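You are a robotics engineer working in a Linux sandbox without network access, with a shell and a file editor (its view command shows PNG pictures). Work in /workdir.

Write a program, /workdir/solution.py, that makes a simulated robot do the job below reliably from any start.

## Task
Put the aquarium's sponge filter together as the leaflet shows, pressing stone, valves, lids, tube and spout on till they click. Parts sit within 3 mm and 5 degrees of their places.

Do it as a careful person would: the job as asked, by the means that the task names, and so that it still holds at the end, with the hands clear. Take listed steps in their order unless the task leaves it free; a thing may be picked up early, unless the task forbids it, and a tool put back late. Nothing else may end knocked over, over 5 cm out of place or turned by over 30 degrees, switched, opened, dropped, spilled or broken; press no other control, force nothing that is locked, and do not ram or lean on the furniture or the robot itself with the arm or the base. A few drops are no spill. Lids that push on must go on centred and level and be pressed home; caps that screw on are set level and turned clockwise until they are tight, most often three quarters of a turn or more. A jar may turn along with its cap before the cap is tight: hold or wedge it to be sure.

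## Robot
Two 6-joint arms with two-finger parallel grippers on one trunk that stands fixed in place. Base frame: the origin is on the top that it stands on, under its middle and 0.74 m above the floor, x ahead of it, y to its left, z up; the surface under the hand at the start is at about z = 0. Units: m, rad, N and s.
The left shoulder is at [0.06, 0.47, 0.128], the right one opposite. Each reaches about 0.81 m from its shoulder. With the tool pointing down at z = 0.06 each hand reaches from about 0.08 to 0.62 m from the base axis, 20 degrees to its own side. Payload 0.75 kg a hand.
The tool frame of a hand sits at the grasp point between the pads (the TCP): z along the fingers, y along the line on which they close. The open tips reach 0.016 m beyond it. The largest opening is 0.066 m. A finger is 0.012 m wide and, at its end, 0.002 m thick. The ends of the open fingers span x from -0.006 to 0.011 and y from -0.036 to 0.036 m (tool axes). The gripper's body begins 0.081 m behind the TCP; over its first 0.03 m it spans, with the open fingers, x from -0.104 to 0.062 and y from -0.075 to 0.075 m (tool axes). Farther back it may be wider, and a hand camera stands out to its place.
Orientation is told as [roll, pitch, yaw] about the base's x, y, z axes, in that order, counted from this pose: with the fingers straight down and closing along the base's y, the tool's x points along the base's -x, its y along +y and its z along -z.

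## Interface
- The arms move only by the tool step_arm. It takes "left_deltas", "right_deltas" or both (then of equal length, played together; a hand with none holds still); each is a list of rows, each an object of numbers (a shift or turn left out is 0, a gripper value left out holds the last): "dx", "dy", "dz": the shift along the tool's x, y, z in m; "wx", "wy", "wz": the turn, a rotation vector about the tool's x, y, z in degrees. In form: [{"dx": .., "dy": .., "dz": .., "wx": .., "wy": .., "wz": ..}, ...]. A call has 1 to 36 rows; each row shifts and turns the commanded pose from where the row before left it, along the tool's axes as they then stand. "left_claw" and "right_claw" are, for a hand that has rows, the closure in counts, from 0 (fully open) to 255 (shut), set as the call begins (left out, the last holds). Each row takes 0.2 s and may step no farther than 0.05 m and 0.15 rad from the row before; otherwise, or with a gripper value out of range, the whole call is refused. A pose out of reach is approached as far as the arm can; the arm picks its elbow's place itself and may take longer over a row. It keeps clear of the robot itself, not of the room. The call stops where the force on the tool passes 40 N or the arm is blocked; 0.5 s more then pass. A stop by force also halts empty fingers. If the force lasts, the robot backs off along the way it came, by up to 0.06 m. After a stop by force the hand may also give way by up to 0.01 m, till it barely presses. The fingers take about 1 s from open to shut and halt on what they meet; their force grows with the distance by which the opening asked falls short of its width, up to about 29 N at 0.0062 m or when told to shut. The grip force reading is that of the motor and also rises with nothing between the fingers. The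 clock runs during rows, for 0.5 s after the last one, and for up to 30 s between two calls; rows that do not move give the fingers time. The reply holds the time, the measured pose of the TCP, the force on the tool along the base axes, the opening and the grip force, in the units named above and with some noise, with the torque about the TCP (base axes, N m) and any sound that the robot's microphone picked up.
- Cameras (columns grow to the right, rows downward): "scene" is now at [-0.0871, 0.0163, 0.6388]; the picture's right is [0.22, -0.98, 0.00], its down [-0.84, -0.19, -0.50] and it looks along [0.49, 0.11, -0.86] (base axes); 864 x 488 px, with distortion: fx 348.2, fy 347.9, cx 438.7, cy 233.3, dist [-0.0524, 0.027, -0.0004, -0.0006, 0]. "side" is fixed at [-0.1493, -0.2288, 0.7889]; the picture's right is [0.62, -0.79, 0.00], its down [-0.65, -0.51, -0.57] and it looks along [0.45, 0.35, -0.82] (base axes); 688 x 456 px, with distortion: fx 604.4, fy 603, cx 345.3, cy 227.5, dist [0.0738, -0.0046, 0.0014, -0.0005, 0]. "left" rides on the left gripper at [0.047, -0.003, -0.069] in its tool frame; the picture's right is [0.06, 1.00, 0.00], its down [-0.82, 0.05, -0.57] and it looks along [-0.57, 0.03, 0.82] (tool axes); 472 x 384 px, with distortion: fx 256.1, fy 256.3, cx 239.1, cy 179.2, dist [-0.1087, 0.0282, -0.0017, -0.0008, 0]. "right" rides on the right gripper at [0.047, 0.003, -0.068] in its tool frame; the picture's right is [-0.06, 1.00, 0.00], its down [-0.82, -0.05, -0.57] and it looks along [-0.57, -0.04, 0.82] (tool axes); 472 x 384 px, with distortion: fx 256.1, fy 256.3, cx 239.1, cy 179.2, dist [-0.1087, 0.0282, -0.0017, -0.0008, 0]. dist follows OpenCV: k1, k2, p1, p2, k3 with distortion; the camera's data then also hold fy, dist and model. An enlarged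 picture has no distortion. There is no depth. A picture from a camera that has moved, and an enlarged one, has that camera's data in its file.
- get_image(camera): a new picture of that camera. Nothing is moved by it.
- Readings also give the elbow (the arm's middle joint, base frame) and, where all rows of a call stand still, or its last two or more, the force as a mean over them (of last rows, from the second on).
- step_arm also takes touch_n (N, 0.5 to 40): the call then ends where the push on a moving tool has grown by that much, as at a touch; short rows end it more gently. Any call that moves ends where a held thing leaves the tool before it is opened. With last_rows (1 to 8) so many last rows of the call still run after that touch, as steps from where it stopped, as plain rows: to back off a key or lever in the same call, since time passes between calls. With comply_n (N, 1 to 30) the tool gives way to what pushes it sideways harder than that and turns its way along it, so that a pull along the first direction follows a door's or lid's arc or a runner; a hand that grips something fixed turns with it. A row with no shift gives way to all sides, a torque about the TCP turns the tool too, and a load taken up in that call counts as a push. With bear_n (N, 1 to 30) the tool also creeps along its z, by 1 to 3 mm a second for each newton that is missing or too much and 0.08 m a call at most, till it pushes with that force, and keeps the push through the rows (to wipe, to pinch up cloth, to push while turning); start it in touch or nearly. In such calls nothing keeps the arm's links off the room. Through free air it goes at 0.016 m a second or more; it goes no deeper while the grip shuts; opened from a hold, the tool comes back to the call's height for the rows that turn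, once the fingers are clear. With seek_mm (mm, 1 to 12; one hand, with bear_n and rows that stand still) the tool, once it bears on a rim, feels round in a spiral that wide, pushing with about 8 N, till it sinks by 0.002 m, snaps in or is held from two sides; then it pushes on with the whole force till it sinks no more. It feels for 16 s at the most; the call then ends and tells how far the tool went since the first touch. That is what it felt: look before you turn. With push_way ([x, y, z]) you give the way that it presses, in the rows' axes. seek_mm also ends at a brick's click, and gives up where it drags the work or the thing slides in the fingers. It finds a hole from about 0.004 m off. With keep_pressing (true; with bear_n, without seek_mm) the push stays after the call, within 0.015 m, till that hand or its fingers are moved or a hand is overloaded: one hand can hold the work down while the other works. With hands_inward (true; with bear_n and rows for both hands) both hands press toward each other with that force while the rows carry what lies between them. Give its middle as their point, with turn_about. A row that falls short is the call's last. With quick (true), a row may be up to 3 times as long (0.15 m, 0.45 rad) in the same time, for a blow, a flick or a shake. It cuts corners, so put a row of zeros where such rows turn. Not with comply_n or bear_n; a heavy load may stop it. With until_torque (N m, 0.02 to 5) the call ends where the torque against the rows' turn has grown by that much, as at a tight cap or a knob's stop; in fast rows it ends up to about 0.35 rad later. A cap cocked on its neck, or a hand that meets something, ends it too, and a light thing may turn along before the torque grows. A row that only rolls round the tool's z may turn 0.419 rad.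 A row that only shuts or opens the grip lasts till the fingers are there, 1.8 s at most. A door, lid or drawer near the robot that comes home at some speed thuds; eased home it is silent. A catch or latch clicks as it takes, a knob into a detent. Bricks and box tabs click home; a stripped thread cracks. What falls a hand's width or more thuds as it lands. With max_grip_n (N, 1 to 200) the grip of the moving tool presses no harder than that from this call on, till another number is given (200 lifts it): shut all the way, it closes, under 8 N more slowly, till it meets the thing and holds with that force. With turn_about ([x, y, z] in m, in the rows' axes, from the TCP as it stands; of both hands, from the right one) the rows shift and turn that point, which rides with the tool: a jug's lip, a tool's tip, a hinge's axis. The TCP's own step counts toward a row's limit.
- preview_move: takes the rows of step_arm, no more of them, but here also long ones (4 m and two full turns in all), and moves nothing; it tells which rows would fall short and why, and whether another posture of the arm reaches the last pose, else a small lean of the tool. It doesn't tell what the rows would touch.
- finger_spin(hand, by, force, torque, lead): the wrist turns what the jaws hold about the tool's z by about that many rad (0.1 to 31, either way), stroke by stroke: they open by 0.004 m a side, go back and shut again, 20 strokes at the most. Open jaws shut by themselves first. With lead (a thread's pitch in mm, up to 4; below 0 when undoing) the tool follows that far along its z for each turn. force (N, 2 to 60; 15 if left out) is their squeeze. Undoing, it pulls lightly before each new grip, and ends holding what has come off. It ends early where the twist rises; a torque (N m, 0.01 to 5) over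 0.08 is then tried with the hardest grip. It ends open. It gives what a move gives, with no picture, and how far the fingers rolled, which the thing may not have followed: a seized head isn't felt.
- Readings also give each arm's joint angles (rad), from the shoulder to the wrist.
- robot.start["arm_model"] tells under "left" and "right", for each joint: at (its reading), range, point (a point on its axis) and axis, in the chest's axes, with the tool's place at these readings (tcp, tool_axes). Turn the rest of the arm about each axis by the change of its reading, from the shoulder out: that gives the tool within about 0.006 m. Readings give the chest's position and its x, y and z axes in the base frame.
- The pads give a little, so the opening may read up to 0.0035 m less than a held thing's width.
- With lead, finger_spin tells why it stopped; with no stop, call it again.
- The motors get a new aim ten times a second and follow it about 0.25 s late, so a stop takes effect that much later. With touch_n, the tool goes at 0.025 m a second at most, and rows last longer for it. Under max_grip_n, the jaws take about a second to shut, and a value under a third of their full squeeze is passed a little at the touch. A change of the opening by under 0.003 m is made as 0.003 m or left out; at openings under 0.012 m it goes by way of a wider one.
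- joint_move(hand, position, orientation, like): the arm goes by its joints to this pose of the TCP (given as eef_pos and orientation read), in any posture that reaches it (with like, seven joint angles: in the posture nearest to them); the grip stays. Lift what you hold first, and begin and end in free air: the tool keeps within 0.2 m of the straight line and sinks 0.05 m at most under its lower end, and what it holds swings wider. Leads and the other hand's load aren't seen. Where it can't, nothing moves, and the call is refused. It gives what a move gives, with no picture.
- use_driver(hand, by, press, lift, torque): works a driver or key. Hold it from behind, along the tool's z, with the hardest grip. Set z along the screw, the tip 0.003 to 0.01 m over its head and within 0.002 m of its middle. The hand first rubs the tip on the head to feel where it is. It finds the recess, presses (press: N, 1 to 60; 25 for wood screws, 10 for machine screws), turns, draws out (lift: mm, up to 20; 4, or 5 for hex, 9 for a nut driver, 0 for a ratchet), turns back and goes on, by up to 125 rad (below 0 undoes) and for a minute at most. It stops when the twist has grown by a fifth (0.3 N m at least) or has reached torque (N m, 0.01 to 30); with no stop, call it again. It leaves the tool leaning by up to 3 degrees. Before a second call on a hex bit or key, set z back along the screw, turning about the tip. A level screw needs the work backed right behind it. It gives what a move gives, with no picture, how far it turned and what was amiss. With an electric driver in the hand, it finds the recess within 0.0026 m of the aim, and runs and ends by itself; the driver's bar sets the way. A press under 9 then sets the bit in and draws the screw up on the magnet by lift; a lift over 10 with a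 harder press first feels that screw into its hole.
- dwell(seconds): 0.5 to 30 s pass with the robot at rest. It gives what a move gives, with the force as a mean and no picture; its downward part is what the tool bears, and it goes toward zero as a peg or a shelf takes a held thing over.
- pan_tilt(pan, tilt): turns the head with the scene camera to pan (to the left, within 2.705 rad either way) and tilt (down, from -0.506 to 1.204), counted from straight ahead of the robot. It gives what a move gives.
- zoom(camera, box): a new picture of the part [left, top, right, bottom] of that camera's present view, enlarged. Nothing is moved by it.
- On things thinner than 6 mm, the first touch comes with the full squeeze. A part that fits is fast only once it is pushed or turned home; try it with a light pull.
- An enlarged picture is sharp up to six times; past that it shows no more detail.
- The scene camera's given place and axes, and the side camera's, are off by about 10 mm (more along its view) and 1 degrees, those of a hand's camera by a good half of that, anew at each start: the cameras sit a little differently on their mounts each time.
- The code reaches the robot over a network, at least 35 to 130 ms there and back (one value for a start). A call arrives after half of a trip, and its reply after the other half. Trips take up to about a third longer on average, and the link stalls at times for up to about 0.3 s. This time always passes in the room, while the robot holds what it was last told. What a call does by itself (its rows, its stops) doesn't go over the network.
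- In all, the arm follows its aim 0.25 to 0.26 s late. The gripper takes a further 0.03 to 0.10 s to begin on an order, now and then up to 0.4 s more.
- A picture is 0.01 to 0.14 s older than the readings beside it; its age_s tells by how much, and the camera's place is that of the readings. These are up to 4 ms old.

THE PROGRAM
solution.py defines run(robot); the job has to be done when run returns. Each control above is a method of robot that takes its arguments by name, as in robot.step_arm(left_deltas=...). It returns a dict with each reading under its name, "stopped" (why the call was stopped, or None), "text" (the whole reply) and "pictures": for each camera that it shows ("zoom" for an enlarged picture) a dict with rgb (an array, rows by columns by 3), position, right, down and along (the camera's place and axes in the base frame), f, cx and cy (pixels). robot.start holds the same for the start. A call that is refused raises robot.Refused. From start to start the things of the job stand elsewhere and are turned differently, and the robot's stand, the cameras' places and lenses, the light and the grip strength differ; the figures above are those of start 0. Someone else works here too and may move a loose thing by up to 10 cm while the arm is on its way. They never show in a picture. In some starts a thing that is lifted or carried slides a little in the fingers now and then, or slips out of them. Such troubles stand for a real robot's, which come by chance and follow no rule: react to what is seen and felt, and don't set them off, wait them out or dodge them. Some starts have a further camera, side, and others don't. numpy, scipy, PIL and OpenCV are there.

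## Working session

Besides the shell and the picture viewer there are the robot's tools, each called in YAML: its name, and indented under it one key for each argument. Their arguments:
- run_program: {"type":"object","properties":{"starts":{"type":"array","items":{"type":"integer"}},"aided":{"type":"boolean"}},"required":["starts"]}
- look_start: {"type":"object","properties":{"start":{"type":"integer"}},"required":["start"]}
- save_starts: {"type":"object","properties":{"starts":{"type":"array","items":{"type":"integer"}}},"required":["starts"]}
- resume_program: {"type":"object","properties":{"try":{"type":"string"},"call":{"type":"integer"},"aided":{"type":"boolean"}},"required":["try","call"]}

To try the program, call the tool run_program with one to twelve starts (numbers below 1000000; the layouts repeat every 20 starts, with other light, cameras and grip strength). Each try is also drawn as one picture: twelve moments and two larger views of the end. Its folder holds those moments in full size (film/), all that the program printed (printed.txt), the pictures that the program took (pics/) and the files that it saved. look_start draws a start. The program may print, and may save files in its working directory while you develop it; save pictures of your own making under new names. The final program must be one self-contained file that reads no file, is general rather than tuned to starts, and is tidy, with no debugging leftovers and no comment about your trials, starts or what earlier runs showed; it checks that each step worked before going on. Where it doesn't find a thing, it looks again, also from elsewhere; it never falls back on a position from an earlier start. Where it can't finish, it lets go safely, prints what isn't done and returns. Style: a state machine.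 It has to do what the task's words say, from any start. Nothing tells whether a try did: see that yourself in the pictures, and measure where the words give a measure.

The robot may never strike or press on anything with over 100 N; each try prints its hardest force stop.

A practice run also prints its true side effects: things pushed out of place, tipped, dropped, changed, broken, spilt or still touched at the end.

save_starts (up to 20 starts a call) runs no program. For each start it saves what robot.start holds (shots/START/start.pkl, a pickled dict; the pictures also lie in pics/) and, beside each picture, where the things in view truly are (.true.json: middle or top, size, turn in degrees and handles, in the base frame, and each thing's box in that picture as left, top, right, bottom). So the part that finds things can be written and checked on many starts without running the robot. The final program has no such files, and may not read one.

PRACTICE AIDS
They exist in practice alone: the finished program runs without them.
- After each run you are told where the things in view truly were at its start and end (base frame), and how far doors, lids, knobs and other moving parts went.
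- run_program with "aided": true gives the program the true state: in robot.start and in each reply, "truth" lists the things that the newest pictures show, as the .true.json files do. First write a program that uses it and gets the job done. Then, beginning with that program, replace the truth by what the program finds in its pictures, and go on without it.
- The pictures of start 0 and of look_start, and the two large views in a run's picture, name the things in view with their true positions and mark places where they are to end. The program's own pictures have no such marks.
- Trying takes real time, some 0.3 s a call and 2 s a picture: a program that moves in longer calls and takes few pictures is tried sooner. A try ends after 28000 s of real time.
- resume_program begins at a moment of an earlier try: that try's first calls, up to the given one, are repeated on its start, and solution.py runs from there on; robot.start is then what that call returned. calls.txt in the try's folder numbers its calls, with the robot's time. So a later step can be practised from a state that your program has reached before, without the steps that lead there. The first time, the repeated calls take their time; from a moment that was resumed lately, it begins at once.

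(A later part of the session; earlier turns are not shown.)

View /tmp/m.png

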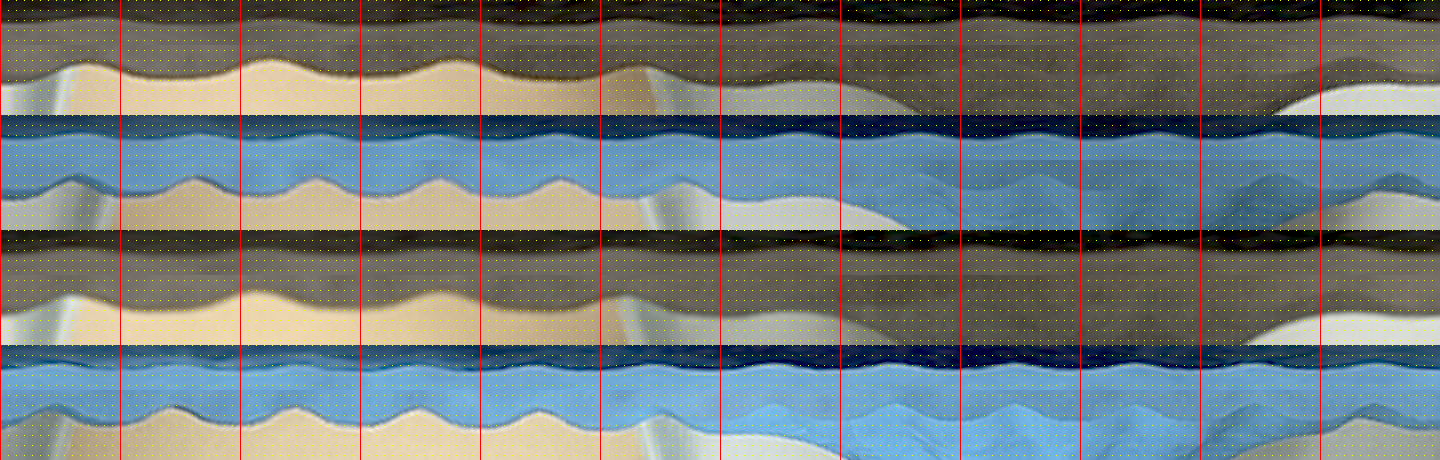

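```bash
cd /workdir && ls -la . src dev runs && wc -l src/*.py dev/*.py && cat src/10_geometry.py src/20_shape.py src/25_parts.py
```

```text
.:
total 64
drwxr-xr-x  8 agent agent  4096 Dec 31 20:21 .
drwxr-xr-x 22 root  root   4096 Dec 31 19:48 ..
drwxr-xr-x  2 agent agent  4096 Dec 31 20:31 dev
drwxr-xr-x  2 agent agent  4096 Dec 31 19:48 pics
drwxr-xr-x  8 agent agent  4096 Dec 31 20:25 runs
drwxr-xr-x 22 agent agent  4096 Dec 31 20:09 shots
-rw-r--r--  1 agent agent 29296 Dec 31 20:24 solution.py
drwxr-xr-x  2 agent agent  4096 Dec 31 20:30 src
drwxr-xr-x  3 agent agent  4096 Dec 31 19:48 start0

dev:
total 60
drwxr-xr-x 2 agent agent 4096 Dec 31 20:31 .
drwxr-xr-x 8 agent agent 4096 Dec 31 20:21 ..
-rw-r--r-- 1 agent agent  678 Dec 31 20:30 an1.py
-rw-r--r-- 1 agent agent 1968 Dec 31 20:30 an2.py
-rw-r--r-- 1 agent agent 2355 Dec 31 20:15 base.py
-rw-r--r-- 1 agent agent  304 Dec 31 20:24 build.py
-rw-r--r-- 1 agent agent 2831 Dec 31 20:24 e5.py
-rw-r--r-- 1 agent agent 2325 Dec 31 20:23 fit_finger.py
-rw-r--r-- 1 agent agent 1659 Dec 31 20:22 fit_foot.py
-rw-r--r-- 1 agent agent 4053 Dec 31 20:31 fit_parts.py
-rw-r--r-- 1 agent agent 1133 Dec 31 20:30 io_.py
-rw-r--r-- 1 agent agent 1396 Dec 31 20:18 kin0.py
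-rw-r--r-- 1 agent agent  786 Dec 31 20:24 logw.py
-rw-r--r-- 1 agent agent  765 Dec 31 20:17 mont.py
-rw-r--r-- 1 agent agent 3611 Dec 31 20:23 shapefit.py

runs:
total 32
drwxr-xr-x 8 agent agent 4096 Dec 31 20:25 .
drwxr-xr-x 8 agent agent 4096 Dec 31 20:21 ..
drwxr-xr-x 4 agent agent 4096 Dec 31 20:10 002_start0
drwxr-xr-x 4 agent agent 4096 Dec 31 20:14 003_start0
drwxr-xr-x 4 agent agent 4096 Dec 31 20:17 004_start0
drwxr-xr-x 4 agent agent 4096 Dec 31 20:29 005_start0
drwxr-xr-x 4 agent agent 4096 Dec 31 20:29 005_start3
drwxr-xr-x 4 agent agent 4096 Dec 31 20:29 005_start8

src:
total 44
drwxr-xr-x 2 agent agent  4096 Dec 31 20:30 .
drwxr-xr-x 8 agent agent  4096 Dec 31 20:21 ..
-rw-r--r-- 1 agent agent  2131 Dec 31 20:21 10_geometry.py
-rw-r--r-- 1 agent agent  6017 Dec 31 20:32 20_shape.py
-rw-r--r-- 1 agent agent  2177 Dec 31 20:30 25_parts.py
-rw-r--r-- 1 agent agent 10709 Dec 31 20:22 30_picture.py
-rw-r--r-- 1 agent agent  6334 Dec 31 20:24 50_arm.py
   84 src/10_geometry.py
  120 src/20_shape.py
   46 src/25_parts.py
  217 src/30_picture.py
  135 src/50_arm.py
   13 dev/an1.py
   36 dev/an2.py
   53 dev/base.py
    7 dev/build.py
   46 dev/e5.py
   39 dev/fit_finger.py
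   25 dev/fit_foot.py
   59 dev/fit_parts.py
   23 dev/io_.py
   30 dev/kin0.py
   19 dev/logw.py
   13 dev/mont.py
   61 dev/shapefit.py
 1026 total
import itertools

import cv2
import numpy as np
from scipy.spatial import ConvexHull
from scipy.spatial.transform import Rotation

MM = 0.001
DEG = np.pi / 180
UP = np.array([0.0, 0.0, 1.0])
TOOL_DOWN = np.diag([-1.0, 1.0, -1.0])


# ---------------------------------------------------------------------------
# Rigid frames (4 x 4 matrices)
# ---------------------------------------------------------------------------

def turn(vector):
    return cv2.Rodrigues(np.asarray(vector, float))[0]


def turn_vector(matrix):
    return Rotation.from_matrix(matrix).as_rotvec()


def frame(position=(0, 0, 0), axes=None):
    out = np.eye(4)
    out[:3, 3] = position
    if axes is not None:
        out[:3, :3] = axes
    return out


def upright(position, yaw=0.0):
    return frame(position, turn(yaw * UP))


def inverse(pose):
    return frame(-pose[:3, :3].T @ pose[:3, 3], pose[:3, :3].T)


def carry(pose, points):
    return np.asarray(points, float) @ pose[:3, :3].T + pose[:3, 3]


def nudged(pose, twist):
    """The pose shifted by twist[:3] and turned about its own origin by twist[3:]."""
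    return frame(pose[:3, 3] + twist[:3], turn(twist[3:]) @ pose[:3, :3])


def twist_between(start, end):
    return np.r_[end[:3, 3] - start[:3, 3], turn_vector(end[:3, :3] @ start[:3, :3].T)]


def unit(vectors):
    return vectors / (np.linalg.norm(vectors, axis=-1, keepdims=True) + 1e-12)


def wrap(angle):
    return (angle + np.pi) % (2 * np.pi) - np.pi


def yaw_of(pose):
    return np.arctan2(pose[1, 0] - pose[0, 1], pose[0, 0] + pose[1, 1])


def tilt_of(pose):
    return np.arccos(np.clip(pose[2, 2], -1, 1))


def shortest_turn(start, end):
    """The rotation matrix that takes one unit vector to another."""
    axis = np.cross(start, end)
    return turn(unit(axis) * np.arctan2(np.linalg.norm(axis), start @ end))


def skew(v):
    return np.array([[0, -v[2], v[1]], [v[2], 0, -v[0]], [-v[1], v[0], 0]])


def across(axis):
    """Two unit vectors square to the axis and to each other."""
    first = unit(np.cross([0.0, 1.0, 0.0] if abs(axis[1]) < 0.9 else UP, axis))
    return first, np.cross(axis, first)


# ---------------------------------------------------------------------------
# Shapes: edges to match in pictures, and solids that hide them
# ---------------------------------------------------------------------------

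class Shape:
    """A rigid thing in its own frame. The building methods take millimetres."""

    SKIN = 0.12 * MM

    def __init__(self, spacing=1.5):
        self.spacing = spacing * MM
        self.points = np.zeros((0, 3))
        self.tangents = np.zeros((0, 3))
        self.barrels = []   # (start, end, radius): round sides, outlined anew for each viewpoint
        self.tubes = []     # (start, end, radius, bore)
        self.hulls = []     # rows of (normal, offset) of a convex solid

    def _add(self, points, tangents):
        self.points = np.vstack([self.points, points])
        self.tangents = np.vstack([self.tangents, unit(tangents)])

    def line(self, start, end):
        start, end = np.multiply(start, MM), np.multiply(end, MM)
        count = max(2, int(round(np.linalg.norm(end - start) / self.spacing)))
        share = (np.arange(count)[:, None] + 0.5) / count
        self._add(start + share * (end - start), np.tile(end - start, (count, 1)))

    def circle(self, centre, radius, axis=UP, flutes=0, depth=0.0):
        """A circle, or a scalloped one whose notches lie `depth` inside the radius."""
        count = 6 * flutes or max(12, int(2 * np.pi * radius * MM / self.spacing))
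        first, second = across(np.asarray(axis, float))

        def at(angle):
            reach = radius - depth * (1 - np.abs(np.cos(flutes * angle / 2)))
            ring = np.cos(angle)[:, None] * first + np.sin(angle)[:, None] * second
            return (np.asarray(centre) + reach[:, None] * ring) * MM

        angles = (np.arange(count) + 0.5) * 2 * np.pi / count
        self._add(at(angles), at(angles + 1e-3) - at(angles))

    def cylinder(self, start, end, radius, bore=0.0, ends=(True, True), sides=True):
        start, end = np.array(start, float), np.array(end, float)
        self.tubes.append((start * MM, end * MM, radius * MM, bore * MM))
        if sides:
            self.barrels.append((start * MM, end * MM, radius * MM))
        for centre, drawn in zip((start, end), ends):
            if drawn:
                self.circle(centre, radius, unit(end - start))
        if bore and ends[1]:
            self.circle(end, bore, unit(end - start))

    def post(self, low, high, radius, bore=0.0, at=(0, 0), **options):
        self.cylinder((*at, low), (*at, high), radius, bore, **options)

    def bend(self, centre, start, end, radius):
        """A quarter turn of pipe about the centre, from one spoke to the other."""
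        angles = np.linspace(0, np.pi / 2, 13)[:, None]
        spine = np.asarray(centre) + np.cos(angles) * start + np.sin(angles) * end
        for first, second in zip(spine, spine[1:]):
            self.barrels.append((first * MM, second * MM, radius * MM))
        for first, second in zip(spine[::3], spine[3::3]):
            self.tubes.append((first * MM, second * MM, (radius - 0.5) * MM, 0.0))

    def hull(self, corners):
        planes = ConvexHull(np.multiply(corners, MM)).equations
        self.hulls.append(np.unique(planes.round(7), axis=0))

    def outline(self, eye):
        """Points and tangents of all edges, as seen from the eye (own frame)."""
        points, tangents = [self.points], [self.tangents]
        for start, end, radius in self.barrels:
            length = np.linalg.norm(end - start)
            axis = (end - start) / length
            toward = eye - start - axis * ((eye - start) @ axis)
            ratio = min(radius / (np.linalg.norm(toward) + 1e-9), 1.0)
            toward = unit(toward)
            count = max(1, int(round(length / self.spacing)))
            spine = start + (np.arange(count)[:, None] + 0.5) / count * (end - start)
            for side in (-1, 1):
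                aside = side * np.sqrt(1 - ratio ** 2) * np.cross(axis, toward)
                points.append(spine + radius * (ratio * toward + aside))
                tangents.append(np.tile(axis, (count, 1)))
        return np.vstack(points), np.vstack(tangents)

    def hides(self, eye, points, grow=-SKIN):
        """Which of the points (own frame) lie behind the solids, grown by so much."""
        rays = points - eye
        hidden = np.zeros(len(points), bool)
        for start, end, radius, bore in self.tubes:
            length = np.linalg.norm(end - start)
            axis = (end - start) / length
            height, rise = (eye - start) @ axis, rays @ axis + 1e-12
            low, high = (-grow - height) / rise, (length + grow - height) / rise
            flat_eye, flat_rays = eye - start - height * axis, rays - rise[:, None] * axis
            enter, leave = self._within(flat_eye, flat_rays, radius + grow)
            enter = np.maximum(np.maximum(enter, np.minimum(low, high)), 0)
            leave = np.minimum(np.minimum(leave, np.maximum(low, high)), 1)
            blocked = enter < leave
            if bore:
                into, out_of = self._within(flat_eye, flat_rays, max(bore - grow, 0))
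                blocked &= ~((into <= enter) & (leave <= out_of))
            hidden |= blocked
        for planes in self.hulls:
            pace = rays @ planes[:, :3].T + 1e-12
            crossing = (grow - planes[:, 3] - planes[:, :3] @ eye) / pace
            enter = np.where(pace < 0, crossing, 0).max(axis=1)
            leave = np.where(pace > 0, crossing, 1).min(axis=1)
            hidden |= np.maximum(enter, 0) < np.minimum(leave, 1)
        return hidden

    @staticmethod
    def _within(origin, rays, radius):
        """The stretch of each ray that lies within the radius of zero."""
        square = (rays * rays).sum(axis=1) + 1e-18
        middle = -(rays @ origin) / square
        spread = middle ** 2 - (origin @ origin - radius ** 2) / square
        half = np.where(spread > 0, np.sqrt(np.abs(spread)), -1.0)
        return middle - half, middle + half


# ---------------------------------------------------------------------------
# The filter's parts (millimetres; origin in the middle of the underside)
# ---------------------------------------------------------------------------

CUP_OFFSET = 54.0
BARB_OFFSET = -33.1


def foot_shape():
    shape = Shape(2.5)
    length, width, height, round_off = 86.8, 41.8, 11.5, 3.2
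    for level, side in itertools.product((round_off, height - round_off), (-1, 1)):
        shape.cylinder((-length, side * width, level), (length, side * width, level), round_off, ends=(0, 0))
        shape.cylinder((side * length, -width, level), (side * length, width, level), round_off, ends=(0, 0))
    core = np.array([length, width, height / 2 - round_off])
    shape.hull([np.multiply(corner, core + round_off * way) + (0, 0, height / 2)
                for corner in itertools.product((-1, 1), repeat=3) for way in np.eye(3)])
    for x in (-CUP_OFFSET, CUP_OFFSET):
        shape.post(height, 38, 23.8, 21.35, at=(x, 0))
        shape.circle((x, 0, height), 21.35)
    shape.post(height, 35.9, 17.0, 13.65)
    shape.post(height, 24.2, 13.65, ends=(0, 1), sides=False)
    shape.post(24.2, 33.9, 1.4)
    shape.post(height, 23.9, 7.0, at=(0, BARB_OFFSET))
    shape.post(23.9, 32.8, 2.45, at=(0, BARB_OFFSET))
    return shape


def finger_shape(gap):
    """Both fingers in the tool's frame: the edges that the hand's camera sees, and their bulk."""
    shape = Shape(1.0)
    for side in (-1, 1):
        def spot(x, y, z):
            return x, side * (gap / MM / 2 + y), z

        near, far, outer = spot(8.95, 0.1, 15.84), spot(-0.83, 0, 15.5), spot(8.95, 1.8, 15.84)
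        back, inner = spot(13.6, 12.6, -8), spot(-13.84, 3.6, -20)
        for start, end in ((near, far), (near, outer), (outer, back), (far, inner)):
            shape.line(start, end)
        shape.hull([near, far, outer, spot(-0.83, 1.8, 15.5), spot(19.8, 27, -40), spot(19.8, 5.6, -40),
                    spot(-21.2, 5.6, -40), spot(-21.2, 27, -40)])
        shape.hull([spot(x, y, z) for x, z in ((17, -22), (25, -38), (25, -65), (-22, -65), (-15, -22))
                    for y in (4, 32)])
    return shape
```

```bash
cd /workdir && cat src/30_picture.py src/50_arm.py
```

```text
# ---------------------------------------------------------------------------
# Pictures, and fitting a shape's edges to them
# ---------------------------------------------------------------------------

class Picture:
    """An undistorted picture and the pose of its camera."""

    BINS = 8
    CHANNELS = np.array([[0.3, 0.4, 0.3], [1.0, -1.0, 0.0], [0.35, 0.35, -0.7]], np.float32)

    def __init__(self, data):
        self.rgb = np.ascontiguousarray(data["rgb"])
        self.size = np.array(self.rgb.shape[1::-1])
        self.focal = float(data["f"])
        self.centre = np.array([data["cx"], data["cy"]], float)
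        axes = np.array([data["right"], data["down"], data["along"]], float).T
        self.pose = frame(data["position"], Rotation.from_matrix(axes).as_matrix())
        self.features = cv2.transform(self.rgb.astype(np.float32), self.CHANNELS)
        self._cache = {}

    @property
    def eye(self):
        return self.pose[:3, 3]

    def project(self, points):
        """Pixels and depths of the points."""
        local = (np.asarray(points, float) - self.eye) @ self.pose[:3, :3]
        depth = np.maximum(local[..., 2], 1e-3)
        return self.centre + self.focal * local[..., :2] / depth[..., None], depth

    def rays(self, pixels):
        flat = (np.asarray(pixels, float) - self.centre) / self.focal
        return unit(np.concatenate([flat, np.ones_like(flat[..., :1])], axis=-1) @ self.pose[:3, :3].T)

    def on_level(self, pixels, height):
        rays = self.rays(pixels)
        return self.eye + rays * ((height - self.eye[2]) / rays[..., 2:])

    def contains(self, pixels, margin=3):
        return ((pixels >= margin) & (pixels <= self.size - 1 - margin)).all(axis=-1)

    def smoothed(self, blur):
        """The blurred colour channels, and the slope that the grain alone gives them."""
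        if ("smooth", blur) not in self._cache:
            smooth = cv2.GaussianBlur(self.features, (0, 0), blur)
            slope = np.linalg.norm(smooth[::3, 2::3] - smooth[::3, :-2:3], axis=2) / 2
            self._cache["smooth", blur] = smooth, np.percentile(slope, 40) + 0.15 / blur
        return self._cache["smooth", blur]

    def edge_maps(self, shrink):
        """For each direction of the normal, how much of an edge lies near each (coarse) pixel."""
        if ("edges", shrink) not in self._cache:
            smooth, grain = self.smoothed(1.0 if shrink < 3 else 2.0)
            gx = cv2.Sobel(smooth, cv2.CV_32F, 1, 0, scale=0.125)
            gy = cv2.Sobel(smooth, cv2.CV_32F, 0, 1, scale=0.125)
            xx, xy, yy = (gx * gx).sum(2), (gx * gy).sum(2), (gy * gy).sum(2)
            heading = 0.5 * np.arctan2(2 * xy, xx - yy)
            strength = (xx + yy) / (xx + yy + (5 * grain) ** 2)
            maps = []
            for index in range(self.BINS):
                fine = strength * np.cos(heading - np.float32(index * np.pi / self.BINS)) ** 8
                fine = cv2.blur(cv2.dilate(fine, np.ones((shrink | 1,) * 2, np.uint8)), (shrink | 1,) * 2)
                maps.append(fine[::shrink, ::shrink])
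            self._cache["edges", shrink] = np.array(maps)
        return self._cache["edges", shrink]

    def edge_peaks(self, pixels, normals, reach, blur):
        """Offsets (pixels) and strengths (0 to 1) of the edges met along each normal."""
        smooth, grain = self.smoothed(blur)
        pitch = blur / 2
        steps = np.arange(-int(reach / pitch) - 3, int(reach / pitch) + 4) * pitch
        tangents = normals[:, ::-1] * [-1, 1]
        profile = 0
        for aside in (-1.5, 0, 1.5):
            spots = (pixels + aside * tangents)[:, None] + steps[:, None] * normals[:, None]
            profile = profile + cv2.remap(smooth, spots.astype(np.float32), None, cv2.INTER_LINEAR,
                                          borderMode=cv2.BORDER_REPLICATE)
        slope = np.linalg.norm(profile[:, 2:] - profile[:, :-2], axis=2) / (6 * pitch)
        before, middle, after = slope[:, :-2], slope[:, 1:-1], slope[:, 2:]
        bend = np.minimum(before - 2 * middle + after, -1e-6)
        offsets = steps[2:-2] + pitch * np.clip(0.5 * (before - after) / bend, -0.5, 0.5)
        peak = (middle > before) & (middle >= after)
        return offsets, peak * middle ** 2 / (middle ** 2 + (4 * grain) ** 2)


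class EdgeSamples:
    """The visible edge points of a posed shape in one picture."""

    def __init__(self, shape, pose, picture, blockers=()):
        own_eye = carry(inverse(pose), picture.eye)
        points, tangents = shape.outline(own_eye)
        world = carry(pose, points)
        pixels, depth = picture.project(world)
        keep = picture.contains(pixels) & (depth > 0.015)
        keep[keep] = ~shape.hides(own_eye, points[keep])
        keep[keep] = ~blocked(blockers, picture.eye, world[keep])
        ahead = picture.project(world + 1e-4 * tangents @ pose[:3, :3].T)[0] - pixels
        keep &= np.linalg.norm(ahead, axis=1) > 1.5e-5 * picture.focal / depth
        self.picture, self.kept = picture, keep
        self.world, self.pixels, self.depth = world[keep], pixels[keep], depth[keep]
        self.normals = unit(ahead[keep])[:, ::-1] * [-1, 1]
        self.scale = picture.focal / self.depth
        lean = -((self.pixels - picture.centre) * self.normals).sum(axis=1) / picture.focal
        self.push = np.c_[self.normals, lean] @ picture.pose[:3, :3].T
        self.jacobian = np.c_[self.push, np.cross(self.world - pose[:3, 3], self.push)]

    def __len__(self):
        return len(self.pixels)

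    def peaks(self, reach):
        """Edges near each point: offsets (metres at the point's depth) and strengths."""
        span = reach * np.median(self.scale)
        blur = 1.0 if span < 10 else 2.0
        offsets, strengths = self.picture.edge_peaks(self.pixels, self.normals, span, blur)
        best = np.argsort(-strengths, axis=1)[:, :5]
        return (np.take_along_axis(offsets, best, 1) / self.scale[:, None],
                np.take_along_axis(strengths, best, 1))


def blocked(blockers, eye, points):
    """Which points are hidden by any of the (shape, pose, margin) blockers."""
    hidden = np.zeros(len(points), bool)
    for shape, pose, margin in blockers:
        back = inverse(pose)
        hidden |= shape.hides(carry(back, eye), carry(back, points), margin)
    return hidden


class Fit:
    """A pose, its covariance, and the share of the visible edges that the pictures bear out."""

    def __init__(self, pose, covariance, support=0.0, count=0, surprise=0.0):
        self.pose, self.covariance = pose, covariance
        self.support, self.count, self.surprise = support, count, surprise

    @property
    def merit(self):
        return self.support - self.surprise / (4.0 * max(self.count, 30))


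def match_edges(offsets, strengths, expected, width):
    """The most credible edge for each point: its offset and its weight."""
    credit = strengths * np.exp(-0.5 * ((offsets - expected[:, None]) / width[:, None]) ** 2)
    best = credit.argmax(axis=1)[:, None]
    return np.take_along_axis(offsets, best, 1)[:, 0], np.take_along_axis(credit, best, 1)[:, 0]


def refine(shape, pose, prior, spread, pictures, blockers=(), widths=(1.2, 0.7, 0.4, 0.25, 0.2)):
    """Move the pose till the shape's edges lie on the pictures' edges.

    `prior` and `spread` are the pose expected and its covariance; `widths` are the
    distances (mm) over which edges attract, from pass to pass.
    """
    firmness = np.linalg.inv(spread)
    fit = Fit(pose, spread)
    for width in widths:
        parts = [s for s in (EdgeSamples(shape, pose, p, blockers) for p in pictures) if len(s) > 3]
        if not parts:
            return Fit(pose, spread)
        ranges = [np.maximum(width * MM, 0.8 / s.scale) for s in parts]
        found = [s.peaks(3 * np.median(r)) for s, r in zip(parts, ranges)]
        offsets, strengths = np.vstack([f[0] for f in found]), np.vstack([f[1] for f in found])
        jacobian, ranges = np.vstack([s.jacobian for s in parts]), np.concatenate(ranges)
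        moved, step = twist_between(prior, pose), np.zeros(6)
        for _ in range(6):
            seen, credit = match_edges(offsets, strengths, jacobian @ step, ranges)
            weighted = jacobian.T * (credit / (2 * ranges) ** 2)
            information = weighted @ jacobian + firmness
            step = np.linalg.solve(information, weighted @ seen - firmness @ moved)
        pose = nudged(pose, step)
        moved = twist_between(prior, pose)
        fit = Fit(pose, np.linalg.inv(information), credit.mean(), len(credit), moved @ firmness @ moved)
    return fit


def shift_scores(maps, layers, pixels, radius):
    """The mean of maps[layer] at the pixels, for each shift within the radius."""
    size = 2 * radius + 1
    padded = np.pad(maps, ((0, 0), (radius, radius), (radius, radius)))
    columns, rows = np.clip(np.round(pixels).astype(int), 0, np.array(maps.shape[:0:-1]) - 1).T
    total = np.zeros((size, size), np.float32)
    for layer, row, column in zip(layers, rows, columns):
        total += padded[layer, row:row + size, column:column + size]
    return total / max(len(rows), 1)


def summits(scores, count, apart):
    """Rows and columns of the highest separate peaks."""
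    peak = scores >= cv2.dilate(scores, np.ones((2 * apart + 1,) * 2, np.uint8))
    rows, columns = np.nonzero(peak & (scores > 0))
    order = np.argsort(-scores[rows, columns])[:count]
    return list(zip(rows[order], columns[order]))


def slide(shape, poses, picture, blockers, reach, count=3, grain=1.0 * MM):
    """Swing each pose about the camera to where its edges match; the best few results."""
    results = []
    for pose in poses:
        samples = EdgeSamples(shape, pose, picture, blockers)
        if len(samples) < 10:
            continue
        scale = np.median(samples.scale)
        shrink = int(np.clip(round(grain * scale), 1, 6))
        radius = max(2, int(reach * scale / shrink))
        heading = np.arctan2(samples.normals[:, 1], samples.normals[:, 0])
        layers = np.round(heading / np.pi * Picture.BINS).astype(int) % Picture.BINS
        scores = shift_scores(picture.edge_maps(shrink), layers, samples.pixels / shrink, radius)
        middle = samples.pixels.mean(axis=0)
        for row, column in summits(scores, count, 2):
            shift = (np.array([column, row]) - radius) * shrink
            swing = shortest_turn(picture.rays(middle), picture.rays(middle + shift))
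            about_eye = frame(picture.eye - swing @ picture.eye, swing)
            results.append((scores[row, column], about_eye @ pose))
    results.sort(key=lambda result: -result[0])
    return [pose for _, pose in results[:count]]


# ---------------------------------------------------------------------------
# The arm: kinematics and moves that allow for the joints' friction
# ---------------------------------------------------------------------------

class Kinematics:
    JOINTS = [0, 1, 3, 4, 5, 6]

    def __init__(self, start, side):
        model, chest = start["arm_model"][side], np.array(start["chest position"])
        self.home = np.array(model["at"])[self.JOINTS]
        self.limits = np.array(model["range"])[self.JOINTS]
        self.pivots = np.array(model["point"])[self.JOINTS] + chest
        self.axes = unit(np.array(model["axis"])[self.JOINTS])
        tool_axes = Rotation.from_matrix(np.array(model["tool_axes"]).T).as_matrix()
        self.tool = frame(np.array(model["tcp"]) + chest, tool_axes)

    def forward(self, joints):
        """The tool's pose and its Jacobian."""
        chain, axes, pivots = np.eye(4), [], []
        for axis, pivot, angle in zip(self.axes, self.pivots, joints - self.home):
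            axes.append(chain[:3, :3] @ axis)
            pivots.append(carry(chain, pivot))
            swing = turn(axis * angle)
            chain = chain @ frame(pivot - swing @ pivot, swing)
        pose = chain @ self.tool
        return pose, np.vstack([np.cross(axes, pose[:3, 3] - pivots).T, np.array(axes).T])

    def solve(self, pose, near):
        """Joint angles for the pose, or None where it is out of reach."""
        joints = np.array(near, float)
        for _ in range(40):
            now, jacobian = self.forward(joints)
            error = twist_between(now, pose)
            if np.abs(error).max() < 1e-6:
                return joints
            step = np.linalg.solve(jacobian.T @ jacobian + 1e-7 * np.eye(6), jacobian.T @ error)
            joints += step * min(1.0, 0.4 / np.abs(step).max())
        return None

    def allows(self, joints, margin=0.06):
        return bool(((joints > self.limits[:, 0] + margin) & (joints < self.limits[:, 1] - margin)).all())


class Arm:
    """One arm, in the coordinates of its readings."""

    FRICTION = np.array([4.5, 12.0, 11.0, 6.0, 4.0, 5.0]) * 1e-3   # lag of each joint, rad
    WIDEST = 0.066

    def __init__(self, robot, side):
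        self.robot, self.side = robot, side
        self.kinematics = Kinematics(robot.start, side)
        self.joints = self.kinematics.home.copy()
        self.friction = self.FRICTION.copy()
        self.lead = np.zeros(6)
        self.sounds = []
        self.note(robot.start)

    def note(self, reply):
        """Take over the readings of a reply."""
        side = self.side
        axes = Rotation.from_euler("xyz", reply[side + "_orientation"]).as_matrix() @ TOOL_DOWN
        self.reading = frame(reply[side + "_eef_pos"], axes)
        told = np.array(reply[side + "_joint angles"])[Kinematics.JOINTS]
        solved = self.kinematics.solve(self.reading, told)
        self.joints = solved if solved is not None and np.abs(solved - told).max() < 0.02 else told
        self.gap = reply[side + "_finger_gap"]
        self.force = np.array(reply[side + "_ft_force"])
        self.stopped = reply["stopped"]
        self.reply = reply

    def call(self, rows, gap=None, **options):
        options[self.side + "_deltas"] = rows
        if gap is not None:
            options[self.side + "_claw"] = int(round(255 * np.clip(1 - gap / self.WIDEST, 0, 1)))
        self.note(self.robot.step_arm(**options))

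    def rows(self, commands):
        """The rows that take the commanded joints through the given list."""
        poses = [self.kinematics.forward(joints)[0] for joints in commands]
        steps = [inverse(before) @ after for before, after in zip(poses, poses[1:])]
        values = [np.r_[step[:3, 3], turn_vector(step[:3, :3]) / DEG] for step in steps]
        return [dict(zip(("dx", "dy", "dz", "wx", "wy", "wz"), map(float, row))) for row in values]

    def line(self, start, end, stride):
        """Joint angles along a straight path between two sets of joint angles."""
        def unrolled(joints):
            return self.kinematics.forward(np.r_[joints[:5], 0.0])[0]

        first = unrolled(start)
        twist = twist_between(first, unrolled(end))
        roll = twist_between(self.kinematics.forward(start)[0], self.kinematics.forward(end)[0])
        swing = max(np.linalg.norm(roll[3:]), abs(end[5] - start[5]) + np.linalg.norm(twist[3:]))
        count = int(max(1, np.ceil(np.linalg.norm(twist[:3]) / stride), np.ceil(swing / 0.125)))
        path, joints = [], start
        for share in np.arange(1, count) / count:
            blend = start + share * (end - start)
            joints = self.kinematics.solve(nudged(first, share * twist), np.r_[blend[:5], 0.0])
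            usable = joints is not None and np.abs(joints[:5] - blend[:5]).max() < 0.6
            path.append(np.r_[joints[:5], joints[5] + blend[5]] if usable else blend)
        return path + [end]

    def follow(self, path, gap=None, rest=0, **options):
        """Move through the joint angles, leading each joint by its friction."""
        while path:
            piece, path = path[:32], path[32:]
            lead, before = self.lead.copy(), self.joints
            commands = [before + lead]
            for joints in piece:
                change = joints - before
                lead += np.clip(np.abs(change) / 6e-4, 0, 1) * (np.sign(change) * self.friction - lead)
                commands.append(joints + lead)
                before = joints
            self.lead = lead
            self.call(self.rows(commands) + [{}] * (0 if path else rest), gap, **options)
            if self.stopped:
                self.lead = np.zeros(6)
                return False
        return True

    def go(self, goal, stride=0.03, **options):
        return self.follow(self.line(self.joints, goal, stride), **options)

    def settle(self, goal, tolerance=0.3 * MM, tries=4):
        """Work the tool onto the goal (joint angles) by its readings."""
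        wanted = self.kinematics.forward(goal)[0]
        for _ in range(tries):
            error = twist_between(self.reading, wanted)
            if np.linalg.norm(error[:3]) < tolerance and np.linalg.norm(error[3:]) < tolerance / 0.07:
                return True
            if not self.go(goal, rest=1):
                break
        return False
```

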